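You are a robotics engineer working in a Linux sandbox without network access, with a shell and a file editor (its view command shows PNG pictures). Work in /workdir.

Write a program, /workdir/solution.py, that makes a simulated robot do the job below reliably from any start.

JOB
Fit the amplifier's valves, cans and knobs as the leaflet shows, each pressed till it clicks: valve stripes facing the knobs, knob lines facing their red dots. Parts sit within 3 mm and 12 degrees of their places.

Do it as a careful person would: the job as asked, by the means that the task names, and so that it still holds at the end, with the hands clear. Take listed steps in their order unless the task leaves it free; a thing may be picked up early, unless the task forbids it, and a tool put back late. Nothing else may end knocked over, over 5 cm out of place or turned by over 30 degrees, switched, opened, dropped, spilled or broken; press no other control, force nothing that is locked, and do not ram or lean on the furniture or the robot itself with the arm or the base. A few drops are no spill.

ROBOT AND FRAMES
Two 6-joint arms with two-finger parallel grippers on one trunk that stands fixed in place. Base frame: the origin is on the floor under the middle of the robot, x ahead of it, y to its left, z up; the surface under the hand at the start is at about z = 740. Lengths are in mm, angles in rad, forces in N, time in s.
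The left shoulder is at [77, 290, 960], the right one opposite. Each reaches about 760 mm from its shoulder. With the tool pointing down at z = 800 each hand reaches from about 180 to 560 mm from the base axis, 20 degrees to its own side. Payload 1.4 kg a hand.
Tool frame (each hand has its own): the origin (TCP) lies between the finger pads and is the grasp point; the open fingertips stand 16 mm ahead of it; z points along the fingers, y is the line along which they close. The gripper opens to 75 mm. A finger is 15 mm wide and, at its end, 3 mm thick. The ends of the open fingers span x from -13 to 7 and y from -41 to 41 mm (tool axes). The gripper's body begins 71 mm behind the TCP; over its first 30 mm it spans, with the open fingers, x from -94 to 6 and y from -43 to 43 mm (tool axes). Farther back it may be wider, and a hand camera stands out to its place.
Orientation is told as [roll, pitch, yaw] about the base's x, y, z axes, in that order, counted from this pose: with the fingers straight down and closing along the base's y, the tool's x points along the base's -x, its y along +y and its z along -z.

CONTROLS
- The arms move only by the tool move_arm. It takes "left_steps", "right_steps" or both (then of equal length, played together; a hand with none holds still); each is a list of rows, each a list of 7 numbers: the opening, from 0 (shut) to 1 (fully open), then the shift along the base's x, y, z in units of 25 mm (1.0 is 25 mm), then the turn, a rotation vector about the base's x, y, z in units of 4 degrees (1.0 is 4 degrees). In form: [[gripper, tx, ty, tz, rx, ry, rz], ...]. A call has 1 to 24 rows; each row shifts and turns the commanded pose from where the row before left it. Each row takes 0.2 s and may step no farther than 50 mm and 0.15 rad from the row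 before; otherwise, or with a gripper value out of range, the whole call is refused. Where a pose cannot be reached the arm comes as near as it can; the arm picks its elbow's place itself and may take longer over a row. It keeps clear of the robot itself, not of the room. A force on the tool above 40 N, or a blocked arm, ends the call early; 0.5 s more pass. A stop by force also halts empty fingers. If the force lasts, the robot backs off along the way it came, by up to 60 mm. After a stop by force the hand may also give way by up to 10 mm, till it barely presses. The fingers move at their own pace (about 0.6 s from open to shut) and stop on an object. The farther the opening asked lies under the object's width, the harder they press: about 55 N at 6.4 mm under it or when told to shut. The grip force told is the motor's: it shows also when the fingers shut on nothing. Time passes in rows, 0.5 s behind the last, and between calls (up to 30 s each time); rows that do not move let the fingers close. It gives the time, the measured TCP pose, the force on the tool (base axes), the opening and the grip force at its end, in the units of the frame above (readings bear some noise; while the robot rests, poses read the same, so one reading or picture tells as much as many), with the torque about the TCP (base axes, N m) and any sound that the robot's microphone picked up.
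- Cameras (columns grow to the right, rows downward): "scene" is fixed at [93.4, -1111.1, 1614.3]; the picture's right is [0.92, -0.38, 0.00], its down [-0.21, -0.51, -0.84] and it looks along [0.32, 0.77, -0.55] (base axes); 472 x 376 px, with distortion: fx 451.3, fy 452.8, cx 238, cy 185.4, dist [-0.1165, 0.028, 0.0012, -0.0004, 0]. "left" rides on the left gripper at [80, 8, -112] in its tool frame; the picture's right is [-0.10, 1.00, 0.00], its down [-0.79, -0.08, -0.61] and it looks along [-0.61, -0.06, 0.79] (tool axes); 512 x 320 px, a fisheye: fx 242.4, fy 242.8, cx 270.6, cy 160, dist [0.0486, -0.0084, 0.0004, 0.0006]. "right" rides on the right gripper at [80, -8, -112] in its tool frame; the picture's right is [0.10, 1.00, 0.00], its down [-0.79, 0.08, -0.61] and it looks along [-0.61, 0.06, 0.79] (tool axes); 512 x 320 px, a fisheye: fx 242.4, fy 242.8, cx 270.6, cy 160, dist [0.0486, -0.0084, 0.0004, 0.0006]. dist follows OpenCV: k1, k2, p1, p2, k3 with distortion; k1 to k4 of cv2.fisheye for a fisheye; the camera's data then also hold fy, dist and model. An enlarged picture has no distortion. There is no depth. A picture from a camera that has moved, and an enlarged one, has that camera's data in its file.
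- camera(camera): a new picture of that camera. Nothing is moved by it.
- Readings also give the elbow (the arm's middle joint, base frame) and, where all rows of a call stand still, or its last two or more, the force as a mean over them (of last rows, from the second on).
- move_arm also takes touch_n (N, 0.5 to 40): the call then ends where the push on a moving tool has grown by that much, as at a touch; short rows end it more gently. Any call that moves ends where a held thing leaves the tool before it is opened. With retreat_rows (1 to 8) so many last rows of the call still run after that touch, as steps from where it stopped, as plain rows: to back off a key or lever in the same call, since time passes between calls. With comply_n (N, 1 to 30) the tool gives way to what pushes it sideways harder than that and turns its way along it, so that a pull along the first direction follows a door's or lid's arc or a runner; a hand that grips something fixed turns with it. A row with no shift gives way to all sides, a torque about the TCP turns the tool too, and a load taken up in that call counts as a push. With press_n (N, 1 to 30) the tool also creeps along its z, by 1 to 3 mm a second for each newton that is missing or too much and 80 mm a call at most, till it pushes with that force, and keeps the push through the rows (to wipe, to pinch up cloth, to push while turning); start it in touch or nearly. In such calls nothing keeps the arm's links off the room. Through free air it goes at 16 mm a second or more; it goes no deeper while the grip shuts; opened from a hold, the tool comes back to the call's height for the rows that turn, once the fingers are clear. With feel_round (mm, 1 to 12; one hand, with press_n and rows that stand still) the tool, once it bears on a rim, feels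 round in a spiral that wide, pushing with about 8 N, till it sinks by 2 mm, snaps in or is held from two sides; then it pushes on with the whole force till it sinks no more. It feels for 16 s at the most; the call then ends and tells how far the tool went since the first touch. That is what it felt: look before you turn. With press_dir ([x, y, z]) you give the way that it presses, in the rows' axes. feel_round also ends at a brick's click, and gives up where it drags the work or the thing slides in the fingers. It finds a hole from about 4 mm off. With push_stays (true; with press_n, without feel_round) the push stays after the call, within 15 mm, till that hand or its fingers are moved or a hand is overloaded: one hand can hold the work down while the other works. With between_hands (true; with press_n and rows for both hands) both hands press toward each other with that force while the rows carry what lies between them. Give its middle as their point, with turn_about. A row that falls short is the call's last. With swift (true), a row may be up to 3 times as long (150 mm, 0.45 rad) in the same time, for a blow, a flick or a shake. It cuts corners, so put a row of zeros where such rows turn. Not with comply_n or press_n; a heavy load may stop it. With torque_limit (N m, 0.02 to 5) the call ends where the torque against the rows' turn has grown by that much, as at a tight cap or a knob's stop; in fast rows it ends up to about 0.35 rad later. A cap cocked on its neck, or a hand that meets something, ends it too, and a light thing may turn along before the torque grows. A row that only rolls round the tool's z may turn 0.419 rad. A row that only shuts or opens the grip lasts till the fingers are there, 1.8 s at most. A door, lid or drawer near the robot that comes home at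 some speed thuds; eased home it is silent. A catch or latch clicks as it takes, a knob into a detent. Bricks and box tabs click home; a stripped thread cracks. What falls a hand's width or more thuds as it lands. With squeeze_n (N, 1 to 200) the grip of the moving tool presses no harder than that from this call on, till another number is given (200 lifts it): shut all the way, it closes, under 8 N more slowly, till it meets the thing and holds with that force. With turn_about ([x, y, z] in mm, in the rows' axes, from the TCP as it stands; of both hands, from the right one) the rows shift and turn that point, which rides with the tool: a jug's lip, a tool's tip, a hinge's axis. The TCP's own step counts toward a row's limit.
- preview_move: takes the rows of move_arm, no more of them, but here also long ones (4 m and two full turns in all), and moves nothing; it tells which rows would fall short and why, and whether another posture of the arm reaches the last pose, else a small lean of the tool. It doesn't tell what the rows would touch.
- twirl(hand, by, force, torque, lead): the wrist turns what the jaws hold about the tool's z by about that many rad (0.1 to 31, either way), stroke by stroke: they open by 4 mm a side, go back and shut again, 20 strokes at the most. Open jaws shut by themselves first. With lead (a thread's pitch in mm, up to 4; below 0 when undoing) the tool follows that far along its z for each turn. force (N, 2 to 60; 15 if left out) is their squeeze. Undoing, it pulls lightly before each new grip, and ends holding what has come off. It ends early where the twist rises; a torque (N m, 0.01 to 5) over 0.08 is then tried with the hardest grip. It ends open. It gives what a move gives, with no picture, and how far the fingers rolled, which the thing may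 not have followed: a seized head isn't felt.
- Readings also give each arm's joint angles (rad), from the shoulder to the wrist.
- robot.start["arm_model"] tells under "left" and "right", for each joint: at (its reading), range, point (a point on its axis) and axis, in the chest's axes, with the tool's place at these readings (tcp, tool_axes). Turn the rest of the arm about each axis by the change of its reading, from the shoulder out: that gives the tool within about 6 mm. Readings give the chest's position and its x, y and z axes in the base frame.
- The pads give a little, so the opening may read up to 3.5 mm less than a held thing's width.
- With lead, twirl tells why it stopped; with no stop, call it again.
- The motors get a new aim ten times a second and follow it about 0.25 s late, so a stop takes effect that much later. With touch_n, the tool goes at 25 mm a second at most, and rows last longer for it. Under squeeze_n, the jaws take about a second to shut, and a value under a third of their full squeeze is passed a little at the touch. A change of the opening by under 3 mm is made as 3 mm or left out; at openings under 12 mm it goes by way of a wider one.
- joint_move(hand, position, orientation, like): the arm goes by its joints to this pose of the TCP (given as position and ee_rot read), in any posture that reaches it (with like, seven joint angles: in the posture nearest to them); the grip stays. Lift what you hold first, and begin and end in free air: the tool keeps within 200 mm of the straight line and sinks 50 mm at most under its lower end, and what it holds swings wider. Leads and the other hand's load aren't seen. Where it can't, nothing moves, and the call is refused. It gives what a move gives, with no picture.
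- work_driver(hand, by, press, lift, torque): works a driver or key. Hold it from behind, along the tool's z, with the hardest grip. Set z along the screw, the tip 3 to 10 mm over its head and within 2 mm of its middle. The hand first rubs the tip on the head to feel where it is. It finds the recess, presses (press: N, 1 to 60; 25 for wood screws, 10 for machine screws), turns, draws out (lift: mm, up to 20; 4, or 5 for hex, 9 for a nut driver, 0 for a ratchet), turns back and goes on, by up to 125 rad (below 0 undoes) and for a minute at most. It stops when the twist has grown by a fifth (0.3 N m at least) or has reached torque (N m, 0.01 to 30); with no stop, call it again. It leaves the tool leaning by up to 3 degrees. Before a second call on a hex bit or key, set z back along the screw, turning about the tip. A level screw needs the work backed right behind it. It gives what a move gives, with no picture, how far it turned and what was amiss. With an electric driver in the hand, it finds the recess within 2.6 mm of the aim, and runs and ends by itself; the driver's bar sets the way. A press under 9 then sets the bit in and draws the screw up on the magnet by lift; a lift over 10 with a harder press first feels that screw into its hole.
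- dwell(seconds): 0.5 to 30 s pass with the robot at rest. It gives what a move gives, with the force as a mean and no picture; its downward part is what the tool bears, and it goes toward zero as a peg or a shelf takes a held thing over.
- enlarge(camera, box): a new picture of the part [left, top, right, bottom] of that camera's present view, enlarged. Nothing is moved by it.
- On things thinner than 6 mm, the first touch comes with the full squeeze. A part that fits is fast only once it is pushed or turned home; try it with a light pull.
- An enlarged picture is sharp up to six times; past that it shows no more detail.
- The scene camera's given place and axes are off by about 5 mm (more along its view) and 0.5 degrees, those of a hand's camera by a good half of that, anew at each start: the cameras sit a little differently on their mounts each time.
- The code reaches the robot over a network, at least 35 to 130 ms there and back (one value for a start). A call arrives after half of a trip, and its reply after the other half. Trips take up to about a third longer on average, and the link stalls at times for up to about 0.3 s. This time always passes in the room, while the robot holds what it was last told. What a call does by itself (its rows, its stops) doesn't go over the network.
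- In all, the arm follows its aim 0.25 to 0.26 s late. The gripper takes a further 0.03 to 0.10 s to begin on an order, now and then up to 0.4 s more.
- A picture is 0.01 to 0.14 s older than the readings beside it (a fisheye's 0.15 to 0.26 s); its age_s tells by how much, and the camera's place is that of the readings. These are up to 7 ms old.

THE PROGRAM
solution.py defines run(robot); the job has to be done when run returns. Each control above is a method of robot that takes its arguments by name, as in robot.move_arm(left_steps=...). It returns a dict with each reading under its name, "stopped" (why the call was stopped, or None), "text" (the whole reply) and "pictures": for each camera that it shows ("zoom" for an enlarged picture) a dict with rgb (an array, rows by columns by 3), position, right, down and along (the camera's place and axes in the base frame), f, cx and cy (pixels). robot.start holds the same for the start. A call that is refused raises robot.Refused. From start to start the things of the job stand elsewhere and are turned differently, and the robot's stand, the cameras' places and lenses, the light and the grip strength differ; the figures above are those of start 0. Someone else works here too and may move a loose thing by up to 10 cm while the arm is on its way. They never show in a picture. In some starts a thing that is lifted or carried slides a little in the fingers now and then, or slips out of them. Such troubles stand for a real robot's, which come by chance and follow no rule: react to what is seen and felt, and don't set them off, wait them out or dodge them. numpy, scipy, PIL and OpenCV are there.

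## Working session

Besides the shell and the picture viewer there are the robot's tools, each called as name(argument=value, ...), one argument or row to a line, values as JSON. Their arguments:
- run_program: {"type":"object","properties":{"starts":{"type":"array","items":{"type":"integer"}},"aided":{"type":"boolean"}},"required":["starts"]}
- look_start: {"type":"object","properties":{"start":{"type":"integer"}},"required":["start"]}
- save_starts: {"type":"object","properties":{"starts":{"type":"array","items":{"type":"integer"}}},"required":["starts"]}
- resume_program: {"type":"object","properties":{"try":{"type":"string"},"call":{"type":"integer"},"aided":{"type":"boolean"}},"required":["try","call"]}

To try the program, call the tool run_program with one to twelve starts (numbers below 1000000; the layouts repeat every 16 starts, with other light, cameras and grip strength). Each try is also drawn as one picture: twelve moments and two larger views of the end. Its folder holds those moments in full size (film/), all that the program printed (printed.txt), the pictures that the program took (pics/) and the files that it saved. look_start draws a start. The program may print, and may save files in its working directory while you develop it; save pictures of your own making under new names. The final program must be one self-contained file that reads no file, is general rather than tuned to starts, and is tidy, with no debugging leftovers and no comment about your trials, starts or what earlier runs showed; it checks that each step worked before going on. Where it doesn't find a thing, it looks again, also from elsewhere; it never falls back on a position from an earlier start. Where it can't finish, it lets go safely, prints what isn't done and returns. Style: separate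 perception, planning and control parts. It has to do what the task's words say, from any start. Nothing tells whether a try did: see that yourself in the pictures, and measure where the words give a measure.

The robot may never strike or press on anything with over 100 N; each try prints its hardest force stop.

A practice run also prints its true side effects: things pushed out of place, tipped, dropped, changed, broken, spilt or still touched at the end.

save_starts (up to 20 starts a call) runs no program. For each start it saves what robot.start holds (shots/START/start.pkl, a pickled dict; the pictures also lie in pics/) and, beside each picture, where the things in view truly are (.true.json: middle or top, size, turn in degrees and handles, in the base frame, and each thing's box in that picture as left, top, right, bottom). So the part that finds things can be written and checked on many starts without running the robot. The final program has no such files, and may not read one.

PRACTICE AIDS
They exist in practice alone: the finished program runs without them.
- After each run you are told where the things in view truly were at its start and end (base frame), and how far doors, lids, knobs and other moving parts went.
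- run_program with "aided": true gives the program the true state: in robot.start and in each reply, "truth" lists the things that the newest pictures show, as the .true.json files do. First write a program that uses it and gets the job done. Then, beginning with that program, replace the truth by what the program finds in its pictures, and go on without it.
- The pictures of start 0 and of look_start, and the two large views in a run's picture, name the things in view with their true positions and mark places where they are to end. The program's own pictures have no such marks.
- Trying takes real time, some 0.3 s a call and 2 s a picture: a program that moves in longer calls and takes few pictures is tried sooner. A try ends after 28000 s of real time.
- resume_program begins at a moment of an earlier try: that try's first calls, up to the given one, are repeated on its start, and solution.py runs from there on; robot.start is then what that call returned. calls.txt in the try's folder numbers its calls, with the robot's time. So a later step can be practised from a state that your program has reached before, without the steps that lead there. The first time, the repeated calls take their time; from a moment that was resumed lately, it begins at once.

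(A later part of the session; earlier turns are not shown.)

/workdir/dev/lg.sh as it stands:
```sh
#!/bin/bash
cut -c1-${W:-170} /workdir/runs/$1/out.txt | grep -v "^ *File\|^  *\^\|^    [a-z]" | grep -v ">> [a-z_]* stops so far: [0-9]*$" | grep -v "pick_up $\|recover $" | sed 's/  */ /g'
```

run_program(
  starts=[145,147,148,151,158,144,146,149,153,155,156,157],
  aided=true,
)

```text
start 145: the program ran to its end; ended at 1334 s after 656 calls; force stops 0; side effects: none; picture: runs/034_start145/film.png
truly, at the start (base frame, mm): valve amplifier middle [523.0, 10.0, 796.0], turned -87.0 degrees; rectifier valve middle [648.0, 225.0, 759.0], turned 91.0 degrees; power valve middle [383.0, 405.0, 755.0], turned 178.0 degrees; power valve middle [632.0, -310.0, 755.0], turned -5.0 degrees; driver valve middle [525.0, 304.0, 781.0], turned -75.0 degrees; driver valve middle [506.0, -365.0, 755.0], turned -87.0 degrees; screening can middle [525.0, 236.0, 792.0], turned -90.0 degrees; screening can middle [525.0, -196.0, 792.0], turned -90.0 degrees; tone knob middle [443.0, 240.0, 767.0], turned -120.0 degrees; volume knob middle [455.0, -196.0, 767.0], turned -120.0 degrees; tone knob middle [455.0, -264.0, 767.0], turned -35.0 degrees; valve board middle [525.0, 270.0, 749.0], turned -90.0 degrees; knob board middle [525.0, -230.0, 749.0], turned -90.0 degrees
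truly, at the end (base frame, mm): valve amplifier middle [523.0, 10.0, 796.0], turned -87.0 degrees; rectifier valve middle [585.0, 14.0, 830.0], turned -87.0 degrees; power valve middle [526.0, -98.0, 831.0], turned -90.0 degrees; power valve middle [513.0, 118.0, 831.0], turned -89.0 degrees; driver valve middle [520.0, -30.0, 818.0], turned -87.0 degrees; driver valve middle [515.0, 50.0, 818.0], turned -86.0 degrees; screening can middle [515.0, 50.0, 830.0], turned -137.0 degrees; screening can middle [520.0, -30.0, 830.0], turned -147.0 degrees; tone knob middle [448.0, 88.0, 804.0], turned -87.0 degrees; volume knob middle [455.0, 6.0, 804.0], turned -88.0 degrees; tone knob middle [458.0, -76.0, 804.0], turned -91.0 degrees; valve board middle [525.0, 270.0, 749.0], turned -90.0 degrees; knob board middle [525.0, -230.0, 749.0], turned -90.0 degrees
Trying again: a screening can is not where it was.
All parts are fitted and have clicked home.

start 147: the program ran to its end; ended at 1422 s after 717 calls; force stops 0; side effects: none; picture: runs/034_start147/film.png
truly, at the start (base frame, mm): valve amplifier middle [462.0, 79.0, 796.0], turned -87.0 degrees; rectifier valve middle [644.0, 299.0, 759.0], turned 116.0 degrees; power valve middle [592.0, 361.0, 794.0], turned -107.0 degrees; power valve middle [629.0, -220.0, 794.0], turned -39.0 degrees; driver valve middle [368.0, 356.0, 755.0], turned -77.0 degrees; driver valve middle [559.0, -221.0, 781.0], turned -129.0 degrees; screening can middle [509.0, 322.0, 780.0], turned 109.0 degrees; screening can middle [467.0, -145.0, 779.0], turned -18.0 degrees; tone knob middle [438.0, 272.0, 767.0], turned -75.0 degrees; volume knob middle [636.0, -143.0, 767.0], turned 95.0 degrees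; tone knob middle [464.0, -229.0, 767.0], turned 76.0 degrees; valve board middle [524.0, 323.0, 749.0], turned -87.0 degrees; knob board middle [559.0, -187.0, 749.0], turned -89.0 degrees
truly, at the end (base frame, mm): valve amplifier middle [462.0, 79.0, 796.0], turned -87.0 degrees; rectifier valve middle [524.0, 82.0, 830.0], turned -88.0 degrees; power valve middle [453.0, 187.0, 831.0], turned -89.0 degrees; power valve middle [463.0, -29.0, 831.0], turned -86.0 degrees; driver valve middle [458.0, 39.0, 818.0], turned -87.0 degrees; driver valve middle [454.0, 119.0, 818.0], turned -87.0 degrees; screening can middle [454.0, 119.0, 830.0], turned 91.0 degrees; screening can middle [458.0, 39.0, 830.0], turned 131.0 degrees; tone knob middle [388.0, 158.0, 804.0], turned -90.0 degrees; volume knob middle [394.0, 76.0, 804.0], turned -89.0 degrees; tone knob middle [396.0, -6.0, 804.0], turned -89.0 degrees; valve board middle [524.0, 323.0, 749.0], turned -87.0 degrees; knob board middle [559.0, -187.0, 749.0], turned -89.0 degrees
Trying again: the screening can does not click in this place, and may belong in the other.
All parts are fitted and have clicked home.

start 148: the program ran to its end; ended at 1547 s after 765 calls; force stops 0; side effects: none; picture: runs/034_start148/film.png
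truly, at the start (base frame, mm): valve amplifier middle [448.0, 38.0, 796.0], turned -4.0 degrees; rectifier valve middle [646.0, 296.0, 758.0], turned 163.0 degrees; power valve middle [595.0, 304.0, 794.0], turned -110.0 degrees; power valve middle [591.0, -261.0, 794.0], turned -40.0 degrees; driver valve middle [394.0, 347.0, 755.0], turned 151.0 degrees; driver valve middle [363.0, -212.0, 755.0], turned -95.0 degrees; screening can middle [525.0, 236.0, 792.0], turned -90.0 degrees; screening can middle [548.0, -177.0, 780.0], turned -126.0 degrees; tone knob middle [411.0, 238.0, 749.0], turned -98.0 degrees; volume knob middle [612.0, -150.0, 758.0], turned -180.0 degrees; tone knob middle [442.0, -339.0, 749.0], turned 89.0 degrees; knob board middle [522.0, -227.0, 749.0], turned -90.0 degrees
truly, at the end (base frame, mm): valve amplifier middle [448.0, 38.0, 796.0], turned -4.0 degrees; rectifier valve middle [453.0, 100.0, 830.0], turned -7.0 degrees; power valve middle [340.0, 42.0, 831.0], turned -5.0 degrees; power valve middle [555.0, 26.0, 831.0], turned -6.0 degrees; driver valve middle [408.0, 35.0, 818.0], turned -4.0 degrees; driver valve middle [487.0, 29.0, 818.0], turned -5.0 degrees; screening can middle [408.0, 35.0, 830.0], turned -127.0 degrees; screening can middle [487.0, 29.0, 830.0], turned 115.0 degrees; tone knob middle [525.0, -38.0, 804.0], turned -5.0 degrees; volume knob middle [443.0, -30.0, 804.0], turned -3.0 degrees; tone knob middle [361.0, -26.0, 804.0], turned -2.0 degrees; valve board middle [525.0, 270.0, 749.0], turned -90.0 degrees; knob board middle [522.0, -227.0, 749.0], turned -90.0 degrees
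Trying again: a screening can is not where it was.
All parts are fitted and have clicked home.

start 151: the program ran to its end; ended at 1639 s after 774 calls; force stops 0; side effects: none; picture: runs/034_start151/film.png
truly, at the start (base frame, mm): valve amplifier middle [443.0, 106.0, 796.0], turned 3.0 degrees; rectifier valve middle [646.0, 359.0, 758.0], turned -18.0 degrees; power valve middle [546.0, 505.0, 755.0], turned -55.0 degrees; power valve middle [674.0, -221.0, 755.0], turned 104.0 degrees; driver valve middle [534.0, 442.0, 777.0], turned -84.0 degrees; driver valve middle [524.0, -148.0, 781.0], turned -132.0 degrees; screening can middle [519.0, 317.0, 792.0], turned -92.0 degrees; screening can middle [552.0, -11.0, 761.0], turned 94.0 degrees; tone knob middle [381.0, 340.0, 749.0], turned 141.0 degrees; volume knob middle [644.0, -81.0, 749.0], turned -29.0 degrees; tone knob middle [410.0, -166.0, 749.0], turned 85.0 degrees; knob board middle [525.0, -114.0, 749.0], turned -92.0 degrees; valve board middle [521.0, 351.0, 749.0], turned -92.0 degrees
truly, at the end (base frame, mm): valve amplifier middle [443.0, 106.0, 796.0], turned 3.0 degrees; rectifier valve middle [440.0, 168.0, 830.0], turned 2.0 degrees; power valve middle [336.0, 98.0, 831.0], turned -4.0 degrees; power valve middle [551.0, 107.0, 831.0], turned 3.0 degrees; driver valve middle [404.0, 99.0, 818.0], turned 4.0 degrees; screening can middle [404.0, 99.0, 830.0], turned -121.0 degrees; screening can middle [483.0, 102.0, 830.0], turned 155.0 degrees; tone knob middle [528.0, 40.0, 804.0], turned 0.0 degrees; volume knob middle [446.0, 39.0, 804.0], turned 2.0 degrees; tone knob middle [365.0, 33.0, 804.0], turned 8.0 degrees; valve board middle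 [521.0, 351.0, 749.0], turned -92.0 degrees; knob board middle [523.0, -113.0, 749.0], turned -92.0 degrees
All parts are fitted and have clicked home.

start 158: the program ran to its end; ended at 1607 s after 783 calls; force stops 0; side effects: none; picture: runs/034_start158/film.png
truly, at the start (base frame, mm): valve amplifier middle [525.0, 120.0, 796.0], turned -90.0 degrees; rectifier valve middle [595.0, 336.0, 793.0], turned -55.0 degrees; power valve middle [675.0, 422.0, 759.0], turned 99.0 degrees; power valve middle [606.0, -158.0, 794.0], turned -35.0 degrees; driver valve middle [459.0, 490.0, 755.0], turned -173.0 degrees; driver valve middle [536.0, -163.0, 781.0], turned -125.0 degrees; screening can middle [525.0, 336.0, 792.0], turned -91.0 degrees; screening can middle [581.0, -94.0, 780.0], turned 44.0 degrees; tone knob middle [448.0, 394.0, 767.0], turned 92.0 degrees; volume knob middle [454.0, -77.0, 767.0], turned -87.0 degrees; tone knob middle [457.0, -268.0, 752.0], turned 124.0 degrees; valve board middle [525.0, 370.0, 749.0], turned -90.0 degrees; knob board middle [533.0, -130.0, 749.0], turned -85.0 degrees
truly, at the end (base frame, mm): valve amplifier middle [525.0, 120.0, 796.0], turned -90.0 degrees; rectifier valve middle [587.0, 120.0, 830.0], turned -92.0 degrees; power valve middle [521.0, 12.0, 831.0], turned -91.0 degrees; power valve middle [521.0, 228.0, 831.0], turned -94.0 degrees; driver valve middle [519.0, 80.0, 818.0], turned -88.0 degrees; driver valve middle [519.0, 160.0, 818.0], turned -93.0 degrees; screening can middle [519.0, 160.0, 830.0], turned -153.0 degrees; screening can middle [519.0, 80.0, 830.0], turned 73.0 degrees; tone knob middle [455.0, 202.0, 804.0], turned -86.0 degrees; volume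 knob middle [457.0, 120.0, 804.0], turned -93.0 degrees; tone knob middle [455.0, 38.0, 804.0], turned -91.0 degrees; valve board middle [524.0, 370.0, 749.0], turned -90.0 degrees; knob board middle [534.0, -131.0, 749.0], turned -86.0 degrees
Trying again: the power valve has slid in the left hand.
Trying again: the power valve has slid in the left hand.
Trying again: the power valve has slid in the left hand.
Trying again: the power valve has slid in the left hand.
Trying again: the right arm: stopped in row 24 (right hand): the held thing left the tool; the commanded pose is now the measured one.
Trying again: a tone knob is not where it was.
All parts are fitted and have clicked home.

start 144: the program ran to its end; ended at 1349 s after 678 calls; force stops 0; side effects: none; picture: runs/034_start144/film.png
truly, at the start (base frame, mm): valve amplifier middle [447.0, -80.0, 796.0], turned 176.0 degrees; rectifier valve middle [595.0, 136.0, 793.0], turned -55.0 degrees; power valve middle [597.0, 305.0, 755.0], turned 179.0 degrees; power valve middle [648.0, -414.0, 755.0], turned -47.0 degrees; driver valve middle [525.0, 204.0, 781.0], turned -75.0 degrees; driver valve middle [508.0, -346.0, 781.0], turned -128.0 degrees; screening can middle [463.0, 114.0, 780.0], turned 116.0 degrees; screening can middle [494.0, -260.0, 780.0], turned -43.0 degrees; tone knob middle [455.0, 170.0, 767.0], turned -50.0 degrees; volume knob middle [430.0, -319.0, 767.0], turned 99.0 degrees; tone knob middle [453.0, -375.0, 767.0], turned 175.0 degrees; valve board middle [525.0, 170.0, 749.0], turned -90.0 degrees; knob board middle [507.0, -312.0, 749.0], turned -88.0 degrees
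truly, at the end (base frame, mm): valve amplifier middle [447.0, -80.0, 796.0], turned 176.0 degrees; rectifier valve middle [443.0, -142.0, 830.0], turned 177.0 degrees; power valve middle [555.0, -85.0, 831.0], turned 176.0 degrees; power valve middle [340.0, -68.0, 831.0], turned 176.0 degrees; driver valve middle [408.0, -71.0, 818.0], turned 172.0 degrees; driver valve middle [488.0, -77.0, 818.0], turned 175.0 degrees; screening can middle [488.0, -77.0, 830.0], turned 145.0 degrees; screening can middle [408.0, -71.0, 830.0], turned -55.0 degrees; tone knob middle [534.0, -17.0, 804.0], turned -178.0 degrees; volume knob middle [452.0, -13.0, 804.0], turned 175.0 degrees; tone knob middle [371.0, -4.0, 804.0], turned 175.0 degrees; knob board middle [507.0, -312.0, 749.0], turned -88.0 degrees; valve board middle [525.0, 170.0, 749.0], turned -90.0 degrees
Trying again: a screening can is not where it was.
Trying again: the screening can does not click in this place, and may belong in the other.
All parts are fitted and have clicked home.

start 146: the program ran to its end; ended at 1435 s after 707 calls; force stops 0; side effects: none; picture: runs/034_start146/film.png
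truly, at the start (base frame, mm): valve amplifier middle [441.0, 1.0, 796.0], turned -3.0 degrees; rectifier valve middle [660.0, 191.0, 759.0], turned 124.0 degrees; power valve middle [566.0, 256.0, 794.0], turned -121.0 degrees; power valve middle [696.0, -375.0, 755.0], turned -78.0 degrees; driver valve middle [497.0, 270.0, 781.0], turned -86.0 degrees; driver valve middle [503.0, -306.0, 781.0], turned -134.0 degrees; screening can middle [503.0, 194.0, 780.0], turned -105.0 degrees; screening can middle [688.0, -237.0, 762.0], turned 1.0 degrees; tone knob middle [426.0, 222.0, 767.0], turned -116.0 degrees; volume knob middle [558.0, -172.0, 749.0], turned 139.0 degrees; tone knob middle [346.0, -314.0, 749.0], turned -178.0 degrees; knob board middle [506.0, -272.0, 749.0], turned -94.0 degrees; valve board middle [490.0, 237.0, 749.0], turned -101.0 degrees
truly, at the end (base frame, mm): valve amplifier middle [441.0, 1.0, 796.0], turned -3.0 degrees; rectifier valve middle [444.0, 63.0, 830.0], turned -4.0 degrees; power valve middle [333.0, 2.0, 831.0], turned -3.0 degrees; power valve middle [549.0, -7.0, 831.0], turned -6.0 degrees; driver valve middle [401.0, -3.0, 818.0], turned -3.0 degrees; driver valve middle [481.0, -6.0, 818.0], turned -2.0 degrees; screening can middle [401.0, -3.0, 830.0], turned 139.0 degrees; screening can middle [481.0, -6.0, 830.0], turned 179.0 degrees; tone knob middle [356.0, -65.0, 804.0], turned -5.0 degrees; volume knob middle [438.0, -66.0, 804.0], turned -6.0 degrees; tone knob middle [520.0, -72.0, 804.0], turned -5.0 degrees; knob board middle [506.0, -272.0, 749.0], turned -94.0 degrees; valve board middle [490.0, 237.0, 749.0], turned -101.0 degrees
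Trying again: the right arm: stopped in row 6 (right hand): the held thing left the tool; the commanded pose is now the measured one.
Trying again: a screening can is not where it was.
All parts are fitted and have clicked home.

start 149: the program ran to its end; ended at 1364 s after 686 calls; force stops 0; side effects: none; picture: runs/034_start149/film.png
truly, at the start (base frame, mm): valve amplifier middle [496.0, 12.0, 796.0], turned 173.0 degrees; rectifier valve middle [564.0, 186.0, 793.0], turned -73.0 degrees; power valve middle [585.0, 250.0, 794.0], turned -128.0 degrees; power valve middle [356.0, -257.0, 755.0], turned -89.0 degrees; driver valve middle [519.0, 272.0, 781.0], turned -93.0 degrees; driver valve middle [545.0, -404.0, 755.0], turned -178.0 degrees; screening can middle [427.0, 227.0, 780.0], turned -103.0 degrees; screening can middle [525.0, -246.0, 792.0], turned -90.0 degrees; tone knob middle [445.0, 287.0, 767.0], turned -69.0 degrees; volume knob middle [582.0, -255.0, 767.0], turned -96.0 degrees; tone knob middle [471.0, -402.0, 749.0], turned -96.0 degrees; valve board middle [508.0, 240.0, 749.0], turned -108.0 degrees; knob board middle [525.0, -280.0, 749.0], turned -90.0 degrees
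truly, at the end (base frame, mm): valve amplifier middle [496.0, 12.0, 796.0], turned 173.0 degrees; rectifier valve middle [489.0, -49.0, 830.0], turned 174.0 degrees; power valve middle [604.0, 4.0, 831.0], turned 174.0 degrees; power valve middle [389.0, 29.0, 831.0], turned 177.0 degrees; driver valve middle [536.0, 14.0, 818.0], turned 172.0 degrees; driver valve middle [457.0, 23.0, 818.0], turned 173.0 degrees; screening can middle [536.0, 14.0, 830.0], turned 73.0 degrees; screening can middle [457.0, 23.0, 830.0], turned -98.0 degrees; tone knob middle [586.0, 72.0, 804.0], turned 176.0 degrees; volume knob middle [504.0, 80.0, 804.0], turned 174.0 degrees; tone knob middle [423.0, 91.0, 804.0], turned 174.0 degrees; knob board middle [525.0, -280.0, 749.0], turned -90.0 degrees; valve board middle [508.0, 240.0, 749.0], turned -108.0 degrees
Trying again: the right arm: stopped in row 7 (right hand): the held thing left the tool; the commanded pose is now the measured one.
All parts are fitted and have clicked home.

start 153: the program ran to its end; ended at 1476 s after 724 calls; force stops 0; side effects: none; picture: runs/034_start153/film.png
truly, at the start (base frame, mm): valve amplifier middle [484.0, -32.0, 796.0], turned -13.0 degrees; rectifier valve middle [586.0, 189.0, 793.0], turned -52.0 degrees; power valve middle [683.0, 260.0, 755.0], turned 93.0 degrees; power valve middle [594.0, -328.0, 794.0], turned -42.0 degrees; driver valve middle [512.0, 304.0, 755.0], turned 108.0 degrees; driver valve middle [524.0, -325.0, 781.0], turned -132.0 degrees; screening can middle [486.0, 162.0, 780.0], turned 84.0 degrees; screening can middle [695.0, -234.0, 762.0], turned 16.0 degrees; tone knob middle [418.0, 230.0, 767.0], turned -157.0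 degrees; volume knob middle [373.0, -247.0, 749.0], turned -168.0 degrees; tone knob middle [440.0, -344.0, 767.0], turned 69.0 degrees; valve board middle [515.0, 219.0, 749.0], turned -87.0 degrees; knob board middle [526.0, -291.0, 749.0], turned -92.0 degrees
truly, at the end (base frame, mm): valve amplifier middle [484.0, -32.0, 796.0], turned -13.0 degrees; rectifier valve middle [498.0, 28.0, 830.0], turned -14.0 degrees; power valve middle [378.0, -12.0, 831.0], turned -15.0 degrees; power valve middle [589.0, -60.0, 831.0], turned -12.0 degrees; driver valve middle [444.0, -29.0, 818.0], turned -14.0 degrees; driver valve middle [522.0, -47.0, 818.0], turned -13.0 degrees; screening can middle [444.0, -29.0, 830.0], turned 35.0 degrees; screening can middle [522.0, -47.0, 830.0], turned 47.0 degrees; tone knob middle [389.0, -82.0, 804.0], turned -16.0 degrees; volume knob middle [469.0, -98.0, 804.0], turned -8.0 degrees; tone knob middle [549.0, -119.0, 804.0], turned -7.0 degrees; knob board middle [526.0, -291.0, 749.0], turned -92.0 degrees; valve board middle [515.0, 219.0, 749.0], turned -87.0 degrees
Trying again: a screening can is not where it was.
Trying again: the screening can does not click in this place, and may belong in the other.
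All parts are fitted and have clicked home.

start 155: the program ran to its end; ended at 1250 s after 625 calls; force stops 0; side effects: none; picture: runs/034_start155/film.png
truly, at the start (base frame, mm): valve amplifier middle [510.0, 17.0, 796.0], turned -4.0 degrees; rectifier valve middle [595.0, 186.0, 793.0], turned -55.0 degrees; power valve middle [595.0, 254.0, 794.0], turned -110.0 degrees; power valve middle [592.0, -308.0, 794.0], turned -40.0 degrees; driver valve middle [525.0, 254.0, 781.0], turned -75.0 degrees; driver valve middle [483.0, -397.0, 755.0], turned -3.0 degrees; screening can middle [525.0, 186.0, 792.0], turned -90.0 degrees; screening can middle [608.0, -219.0, 780.0], turned -84.0 degrees; tone knob middle [435.0, 169.0, 767.0], turned -70.0 degrees; volume knob middle [537.0, -217.0, 767.0], turned 83.0 degrees; tone knob middle [423.0, -321.0, 767.0], turned -23.0 degrees; valve board middle [525.0, 220.0, 749.0], turned -90.0 degrees; knob board middle [522.0, -274.0, 749.0], turned -90.0 degrees
truly, at the end (base frame, mm): valve amplifier middle [510.0, 17.0, 796.0], turned -4.0 degrees; rectifier valve middle [514.0, 79.0, 830.0], turned -4.0 degrees; power valve middle [402.0, 20.0, 831.0], turned -4.0 degrees; power valve middle [617.0, 6.0, 831.0], turned -8.0 degrees; driver valve middle [549.0, 8.0, 818.0], turned -3.0 degrees; driver valve middle [470.0, 14.0, 818.0], turned -3.0 degrees; screening can middle [470.0, 14.0, 830.0], turned -60.0 degrees; screening can middle [549.0, 8.0, 830.0], turned 63.0 degrees; tone knob middle [423.0, -47.0, 804.0], turned -7.0 degrees; volume knob middle [505.0, -51.0, 804.0], turned 0.0 degrees; tone knob middle [587.0, -58.0, 804.0], turned -8.0 degrees; knob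 board middle [522.0, -274.0, 749.0], turned -90.0 degrees; valve board middle [525.0, 220.0, 749.0], turned -90.0 degrees
Trying again: the screening can has slid in the right hand.
All parts are fitted and have clicked home.

start 156: the program ran to its end; ended at 1443 s after 705 calls; force stops 0; side effects: none; picture: runs/034_start156/film.png
truly, at the start (base frame, mm): valve amplifier middle [519.0, 29.0, 796.0], turned -3.0 degrees; rectifier valve middle [697.0, 298.0, 758.0], turned 161.0 degrees; power valve middle [610.0, 331.0, 794.0], turned -96.0 degrees; power valve middle [698.0, -313.0, 755.0], turned 179.0 degrees; driver valve middle [463.0, 383.0, 755.0], turned -165.0 degrees; driver valve middle [575.0, -264.0, 781.0], turned -130.0 degrees; screening can middle [536.0, 217.0, 780.0], turned -127.0 degrees; screening can middle [605.0, -163.0, 780.0], turned 91.0 degrees; tone knob middle [449.0, 221.0, 749.0], turned -21.0 degrees; volume knob middle [509.0, -245.0, 767.0], turned 62.0 degrees; tone knob middle [475.0, -306.0, 749.0], turned 42.0 degrees; valve board middle [550.0, 280.0, 749.0], turned -76.0 degrees; knob board middle [575.0, -230.0, 749.0], turned -90.0 degrees
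truly, at the end (base frame, mm): valve amplifier middle [519.0, 29.0, 796.0], turned -3.0 degrees; rectifier valve middle [522.0, 91.0, 830.0], turned -2.0 degrees; power valve middle [411.0, 30.0, 831.0], turned -3.0 degrees; power valve middle [627.0, 20.0, 831.0], turned -4.0 degrees; driver valve middle [479.0, 25.0, 818.0], turned -3.0 degrees; driver valve middle [559.0, 21.0, 818.0], turned -3.0 degrees; screening can middle [479.0, 25.0, 830.0], turned 114.0 degrees; screening can middle [559.0, 21.0, 830.0], turned -88.0 degrees; tone knob middle [434.0, -37.0, 804.0], turned -6.0 degrees; volume knob middle [516.0, -39.0, 804.0], turned -5.0 degrees; tone knob middle [598.0, -45.0, 804.0], turned -7.0 degrees; valve board middle [550.0, 280.0, 749.0], turned -76.0 degrees; knob board middle [575.0, -230.0, 749.0], turned -90.0 degrees
Trying again: a screening can is not where it was.
All parts are fitted and have clicked home.

start 157: the program ran to its end; ended at 1513 s after 762 calls; force stops 0; side effects: none; picture: runs/034_start157/film.png
truly, at the start (base frame, mm): valve amplifier middle [432.0, 1.0, 796.0], turned -15.0 degrees; rectifier valve middle [661.0, 197.0, 758.0], turned 103.0 degrees; power valve middle [599.0, 402.0, 755.0], turned 178.0 degrees; power valve middle [678.0, -277.0, 755.0], turned -140.0 degrees; driver valve middle [487.0, 352.0, 755.0], turned -97.0 degrees; driver valve middle [494.0, -273.0, 781.0], turned -133.0 degrees; screening can middle [685.0, 258.0, 762.0], turned -45.0 degrees; screening can middle [413.0, -205.0, 780.0], turned -94.0 degrees; tone knob middle [447.0, 228.0, 767.0], turned -91.0 degrees; volume knob middle [567.0, -193.0, 767.0], turned 172.0 degrees; tone knob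 middle [372.0, -291.0, 752.0], turned -83.0 degrees; valve board middle [525.0, 270.0, 749.0], turned -90.0 degrees; knob board middle [496.0, -239.0, 749.0], turned -93.0 degrees
truly, at the end (base frame, mm): valve amplifier middle [432.0, 1.0, 796.0], turned -15.0 degrees; rectifier valve middle [448.0, 61.0, 830.0], turned -14.0 degrees; power valve middle [327.0, 26.0, 831.0], turned -14.0 degrees; power valve middle [535.0, -31.0, 831.0], turned -16.0 degrees; driver valve middle [469.0, -15.0, 818.0], turned -15.0 degrees; driver valve middle [392.0, 6.0, 818.0], turned -16.0 degrees; screening can middle [392.0, 6.0, 830.0], turned -34.0 degrees; screening can middle [469.0, -15.0, 830.0], turned -74.0 degrees; tone knob middle [493.0, -88.0, 804.0], turned -19.0 degrees; volume knob middle [414.0, -64.0, 804.0], turned -15.0 degrees; tone knob middle [335.0, -45.0, 804.0], turned -16.0 degrees; knob board middle [496.0, -239.0, 749.0], turned -93.0 degrees; valve board middle [525.0, 270.0, 749.0], turned -90.0 degrees
Trying again: the left arm: stopped in row 8 (left hand): the held thing left the tool; the commanded pose is now the measured one.
Trying again: a rectifier valve is not where it was.
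All parts are fitted and have clicked home.
```

```bash
cd /workdir; ls; ls runs | tail -15; tail -3 dev/net8.log; ps aux | grep python | head
```

```text
dev
pics
runs
shots
solution.py
src
src_032
start0
train
view
033_start131
033_start132
033_start135
034_start144
034_start145
034_start146
034_start147
034_start148
034_start149
034_start151
034_start153
034_start155
034_start156
034_start157
034_start158
6500 2699 [0.4188 0.0161 0.0071 0.0051]
7000 2865 [0.4069 0.016  0.0072 0.0053]
7500 3003 [0.3943 0.0143 0.0087 0.0051]
agent     1953  0.0  0.1   5260  4192 ?        S    02:53   0:00 sh -c nice -n 15 python label6.py "/workdir/runs/032_*/data.pkl" > label032.log 2>&1; nice -n 15 python net.py net8.pkl 14000 0.006 net7.pkl > net8.log 2>&1
agent     2355  0.0  0.0   4320  2660 ?        S    03:57   0:00 grep python
```

```bash
cd /workdir; grep heard runs/034*/out.txt | grep -v snap | cut -c1-200; W=170 dev/lg.sh 034_start158 | grep -v "vs edges" | head -120
```

```text
runs/034_start146/out.txt:   905 #442    >> move_arm heard: thud | stopped in row 6 (right hand): the held thing left the tool; the commanded pose is now the measured one
runs/034_start157/out.txt:   221 #87     >> move_arm heard: thud | stopped in row 8 (left hand): the held thing left the tool; the commanded pose is now the measured one
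 0 #0 survey 
 136 #62 leaf err [ 0.7 3.8 -0.1] boards [1.1, 0.8]
 136 #62 survey: views 25 boards [array([531.3, 365.5]), array([ 536.5, -135.9])] leaf (array([810.6, 211.1]), -94) sc[531 331 792] to[454 389 767] vo[458 -81 768] d
 136 #62 examine rectifier valve left [601.3 330.1 797.7]
 177 #69 examine: v[25, 26, 27] [602.2 330.4 799.2] err[-0.2 0.3 -0.8] tilt 0/0 roll 0 oriented True n=10
 177 #69 close_in left cost 1.7 open 14.0 off 0.0 h 47 z [ 5. -0.3 -8.7] y 0.00
 185 #72 sight_in: v28 shift [ 0.9 -0. -0.6] err[ 0.7 0.3 -1.4] tilt 0/0 roll 0
 195 #78 close_in: miss [-0.2 -0.4 1.1]
 198 #80 lift: width 37.5
 198 #81 fit_held: v[(29, 'l0')] play 1 d[-0.2 0.3 0.5 -0.2 -0.3] score 0.88 sight 0.83 err[ 0.6 -0.3 -0.7] tilt 1/1 roll 0
 198 #81 inspect: oriented True 1.00
 198 #81 fit rectifier valve left z [ 4. -3.1 -8.6] cost 1.3
 214 #88 approach: anchor (31, 17)
 214 #90 fit_held: v[(32, 'l15'), (33, 'r17')] play 3 d[-0.1 -1. 1.6 -0.2 0. ] score 0.91 sight 1.50 err[ 0.4 -0.6 0.5] tilt 1/0 roll -1
 220 #95 fit_held: v[(34, 'l17'), (35, 'r17')] play 1.5 d[ 0.5 0.6 -0.2 0.7 0.5] score 0.93 sight 1.48 err[0.5 0.5 1. ] tilt 1/1 roll 2
 230 #100 let_in: True (18: z18.5 [ 0.4 -0.6]) (16: z14.7 [-0.7 -0.8]) (16: z14.4 [ 0.5 -0.1]) (7: z9.6 [-0. -0.4]) (0: z1.5 [-0.1 -0.4])
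 230 #101 >> move_arm heard: snap
 232 #101 push: 25N z 0.8 xy [590.7 115.4]
 236 #103 examine power valve left [690.1 416.9 758.3]
 257 #111 examine: v[36, 37, 38] [688.4 417.4 758.2] err[-1.8 1.5 -1.5] tilt 84/84 oriented False n=9
 257 #111 close_in left cost 6.4 open 24.0 off 2.6 h 8 z [ 5.9 0.5 -8.1] y -0.00
 265 #114 sight_in: v39 shift [ 0.6 -0.3 0.3] err[-1.2 1.2 -1.2] tilt 84/84
 273 #119 close_in: miss [-1. 0.1 -0.2]
 277 #121 lift: width 29.1
 277 #122 fit_held: v[(40, 'l0')] play 1 d[0.2 0. 0.4 0.4 0.3] score 0.90 sight 1.00 err[-0.2 0.2 -0.1] tilt 85/84
 290 #129 fit_held: v[(41, 'l10'), (42, 'r18')] play 2 d[-0.3 0. -0.1 -0.2 -0.6] score 0.89 sight 2.00 err[ 0.2 0. -1.8] tilt 162/162
 290 #129 inspect: oriented True 1.00
 290 #129 plan_meeting: 5.1
 290 #129 hand_over left
 313 #138 fit_held: v[(43, 'l0'), (44, 'r14'), (45, 'r13')] play 3 d[-0.6 0.3 -0.7 0.3 0.2] score 0.91 sight 2.84 err[-0.5 0.2 -0.5] tilt 76/76
 327 #146 hand_over: width 28.5
 327 #147 fit_held: v[(46, 'r13')] play 1 d[-0.2 -0. 0.2 -0.9 0.4] score 0.92 sight 1.00 err[-0.5 -0. -0.5] tilt 75/76
 327 #147 inspect: oriented True 1.00
 327 #147 fit power valve right z [ 0. 7. -7.2] cost 1.6
 343 #154 approach: anchor (48, 23)
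 343 #156 fit_held: v[(49, 'r23'), (50, 'l23')] play 3 d[-0.1 0.2 -0.3 0.2 -0.2] score 0.91 sight 1.74 err[-0.3 0.1 0.4] tilt 1/1 roll 2
 350 #162 fit_held: v[(51, 'r27'), (52, 'l23')] play 1.5 d[-0.5 0.8 -0.2 0.4 0.2] score 0.91 sight 1.81 err[0.2 0.2 0.2] tilt 1/1 roll 1
 360 #167 let_in: True (18: z16.5 [-0.3 -1. ]) (16: z15.9 [-0.1 0.7]) (16: z15.0 [-0.2 -0.3]) (7: z6.6 [ 0.2 -0.4]) (0: z1.3 [0.3 0.1])
 364 #169 >> move_arm heard: snap
 367 #169 push: 25N z 0.3 xy [527.2 0.7]
 370 #171 examine power valve right [ 609.2 -163.7 801.6]
 384 #178 examine: v[53, 54, 55] [ 609.3 -164.4 800.5] err[ 0.4 -0.4 -0.5] tilt 0/0 roll -1 oriented True n=8
 384 #178 close_in right cost 8.4 open 14.0 off 0.0 h 62 z [ 2.3 9.4 -2.6] y 0.00
 392 #181 sight_in: v56 shift [-0.2 -0. -0.5] err[ 0.2 -0.5 -1.1] tilt 0/0 roll -1
 400 #185 close_in: miss [0.5 0.4 0. ]
 404 #187 lift: width 28.2
 404 #188 fit_held: v[(57, 'r0')] play 1 d[-0.4 -0.1 0.5 -0. 0.2] score 0.90 sight 1.00 err[-0.2 -1.2 -0.2] tilt 1/1 roll -1
 404 #188 inspect: oriented True 1.00
 404 #188 plan_meeting: 9.5
 404 #188 hand_over right
 422 #198 fit_held: v[(58, 'r22'), (59, 'l15'), (60, 'l11')] play 3 d[ 0.4 0.5 0.8 0.1 -0.2] score 0.85 sight 2.75 err[ 0.3 -0.4 -0.3] tilt 102/102
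 433 #204 hand_over: width 29.1
 433 #205 fit_held: v[(61, 'l10')] play 1 d[-5.2 3. -2.8 -4.9 -8.8] score 0.98 sight 1.00 err[-2.7 0.3 -4.3] tilt 111/102
 433 #205 inspect: oriented True 0.99
 433 #205 plan_meeting: 7.3
 433 #205 hand_over left
 450 #213 fit_held: v[(62, 'l0'), (63, 'r0'), (64, 'r0')] play 3 d[ 4.6 -2.9 1.2 3. 6. ] score 0.89 sight 2.66 err[ 0.1 -0.6 -0.4] tilt 99/97
 450 #213 hand_over TROUBLE the power valve has slid in the left hand
 450 #213 bring_home TROUBLE the power valve has slid in the left hand
 452 #215 fit_held: v[(65, 'l0')] play 1 d[-5. 2.9 -1.4 -3.6 -6.2] score 0.98 sight 1.00 err[-4.3 -1.8 -3.2] tilt 103/97
 462 #219 fit_held: v[(66, 'l0'), (67, 'r22')] play 2 d[-0. -0.1 0.1 0.5 0.1] score 0.94 sight 1.98 err[ 0.7 1.3 -4.7] tilt 103/93
 462 #219 inspect: oriented True 1.00
 462 #219 plan_meeting: 6.6
 462 #219 hand_over left
 479 #229 fit_held: v[(68, 'l0'), (69, 'r0'), (70, 'r0')] play 3 d[ 3.7 -5.2 0.4 5. 7.5] score 0.87 sight 2.64 err[ 0.4 0.4 -2.3] tilt 107/106
 479 #229 hand_over TROUBLE the power valve has slid in the left hand
 479 #229 bring_home TROUBLE the power valve has slid in the left hand
 481 #231 fit_held: v[(71, 'l0')] play 1 d[-3.7 5.3 -1.4 -5.6 -7.8] score 0.97 sight 1.00 err[-4.9 -0.4 -3.3] tilt 113/106
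 489 #235 fit_held: v[(72, 'l0'), (73, 'r43')] play 2 d[ 1.1 -1. 0.4 3. 3.1] score 0.96 sight 2.00 err[ 0.4 1.6 -4.1] tilt 96/90
 489 #235 inspect: oriented True 1.00
 489 #235 plan_meeting: 6.5
 489 #235 hand_over left
 510 #244 fit_held: v[(74, 'l0'), (75, 'r11'), (76, 'r0')] play 3 d[ 4.7 -4.2 0.7 2. 6.1] score 0.85 sight 2.66 err[-0.4 -0.6 -0.4] tilt 97/97
 510 #244 hand_over TROUBLE the power valve has slid in the left hand
 510 #244 bring_home TROUBLE the power valve has slid in the left hand
 511 #246 fit_held: v[(77, 'l0')] play 1 d[-5.3 4.9 -1.9 -4.8 -8.7] score 0.97 sight 1.00 err[-4.9 -2.2 -3. ] tilt 103/97
 519 #250 fit_held: v[(78, 'l8'), (79, 'r29')] play 2 d[-0.5 -0.8 0.1 2.3 -1. ] score 0.96 sight 1.95 err[ 1.2 2.5 -3.9] tilt 106/98
 519 #250 inspect: oriented True 1.00
 519 #250 plan_meeting: 6.7
 519 #250 hand_over left
 540 #258 fit_held: v[(80, 'l0'), (81, 'r0'), (82, 'r0')] play 3 d[ 5.3 -3.5 0.9 5.3 4.9] score 0.87 sight 2.64 err[ 1.1 -0.3 -0.1] tilt 58/56
 540 #258 hand_over TROUBLE the power valve has slid in the left hand
 540 #258 bring_home TROUBLE the power valve has slid in the left hand
 542 #259 put_down 
 556 #265 examine power valve left [337.1 226.4 761.8]
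 576 #273 examine: v[83, 84, 85] [331.9 227.3 754.6] err[-0.3 -0.3 -0.4] tilt 90/90 oriented True n=8
 576 #273 close_in left cost 2.7 open 24.0 off 2.6 h 36 z [-0.4 5. -8.6] y -0.00
 587 #277 sight_in: v86 shift [-0.3 1.7 0.6] err[-0.6 1.4 0.3] tilt 90/90
 594 #281 close_in: miss [ 0.5 -1.3 -0.8]
 598 #283 lift: width 27.9
 598 #284 fit_held: v[(87, 'l0')] play 1 d[-0.2 0.2 1.2 0.3 0.2] score 0.83 sight 0.97 err[-0.5 0.7 0. ] tilt 90/91
 611 #291 fit_held: v[(88, 'l0'), (89, 'r5')] play 2 d[-0.1 0.1 0.5 -1.5 -0.5] score 0.86 sight 1.74 err[ 0.2 -0.1 -1. ] tilt 72/72
 611 #291 inspect: oriented True 1.00
 611 #291 fit power valve left z [ 5.9 -6.5 -4.8] cost 2.0
 622 #296 approach: anchor (91, 25)
 622 #298 fit_held: v[(92, 'l18'), (93, 'r25')] play 3 d[ 0.1 -0.3 0.3 0.4 -0. ] score 0.91 sight 1.67 err[0.1 0.1 0.3] tilt 0/1 roll 2
 631 #305 fit_held: v[(94, 'l16'), (95, 'r25')] play 1.5 d[-0. 0.1 -0.3 0.1 0. ] score 0.88 sight 1.71 err[ 0.4 -0.3 0. ] tilt 0/0 roll 2
 641 #310 let_in: True (18: z17.4 [-0.8 -1. ]) (16: z15.7 [-0.9 -0.5]) (16: z15.8 [ 0.3 -0.4]) (7: z7.1 [0. 0.2]) (0: z0.6 [ 0.5 -1. ])
 644 #311 push: 25N z 0.9 xy [523. 229.5]
 644 #312 >> move_arm heard: snap
 647 #312 push: 30N z -0.3 xy [522.6 228.8]
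 651 #314 examine driver valve left [ 539.3 -169.8 787.4]
 678 #323 examine: v[96, 97, 98] [ 540.6 -168.9 787.1] err[ 1.8 -0.5 -0.9] tilt 0/0 roll -1 oriented True n=6
 678 #323 close_in left cost 2.4 open 14.0 off 0.0 h 41 z [ 8.1 -3.2 -5. ] y 0.00
 689 #326 sight_in: v99 shift [ 0.1 0.3 -0. ] err[ 1.9 -0.2 -0.9] tilt 0/0 roll -1
 701 #333 close_in: miss [0.1 1.3 0.1]
 704 #335 lift: width 26.4
 704 #336 fit_held: v[(100, 'l0')] play 1 d[ 0.2 -0.1 0.4 -0.7 0.8] score 0.88 sight 1.00 err[ 2.5 0.6 -0.3] tilt 1/1 roll 1
 704 #336 inspect: oriented True 1.00
 704 #336 fit driver valve left z [ 8.3 2.2 -5.1] cost 1.9
 717 #342 approach: anchor (102, 27)
 717 #344 fit_held: v[(103, 'l0'), (104, 'r27')] play 3 d[ 1.4 0.2 0.9 0.1 -0.4] score 0.87 sight 1.60 err[-0.6 0.1 0.9] tilt 1/1 roll -1
 721 #348 fit_held: v[(105, 'l6'), (106, 'r27')] play 1.5 d[ 0.5 1.3 -0.3 0.6 -0.2] score 0.88 sight 1.52 err[-0.4 0.8 0.5] tilt 1/0 roll -0
 731 #353 let_in: True (18: z15.9 [-1. 1.5]) (16: z16.7 [0.7 1. ]) (16: z15.6 [0.6 1. ]) (7: z5.6 [-0.4 1. ]) (0: z1.2 [0.1 0.1])
 731 #354 >> move_arm heard: snap
 734 #354 push: 25N z 0.2 xy [522.5 156.3]
 737 #356 examine driver valve left [467.2 492.5 755.1]
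 752 #363 examine: v[107, 108, 109] [468.1 493.4 755. ] err[0.2 1.1 0.3] tilt 92/92 oriented False n=5
 752 #363 close_in left cost 6.8 open 24.0 off 0.0 h 9 z [ -0. -0.4 -10. ] y -0.00
 757 #366 sight_in: v110 shift [ 0.2 0.3 -0.2] err[0.4 1.4 0.1] tilt 92/92
```

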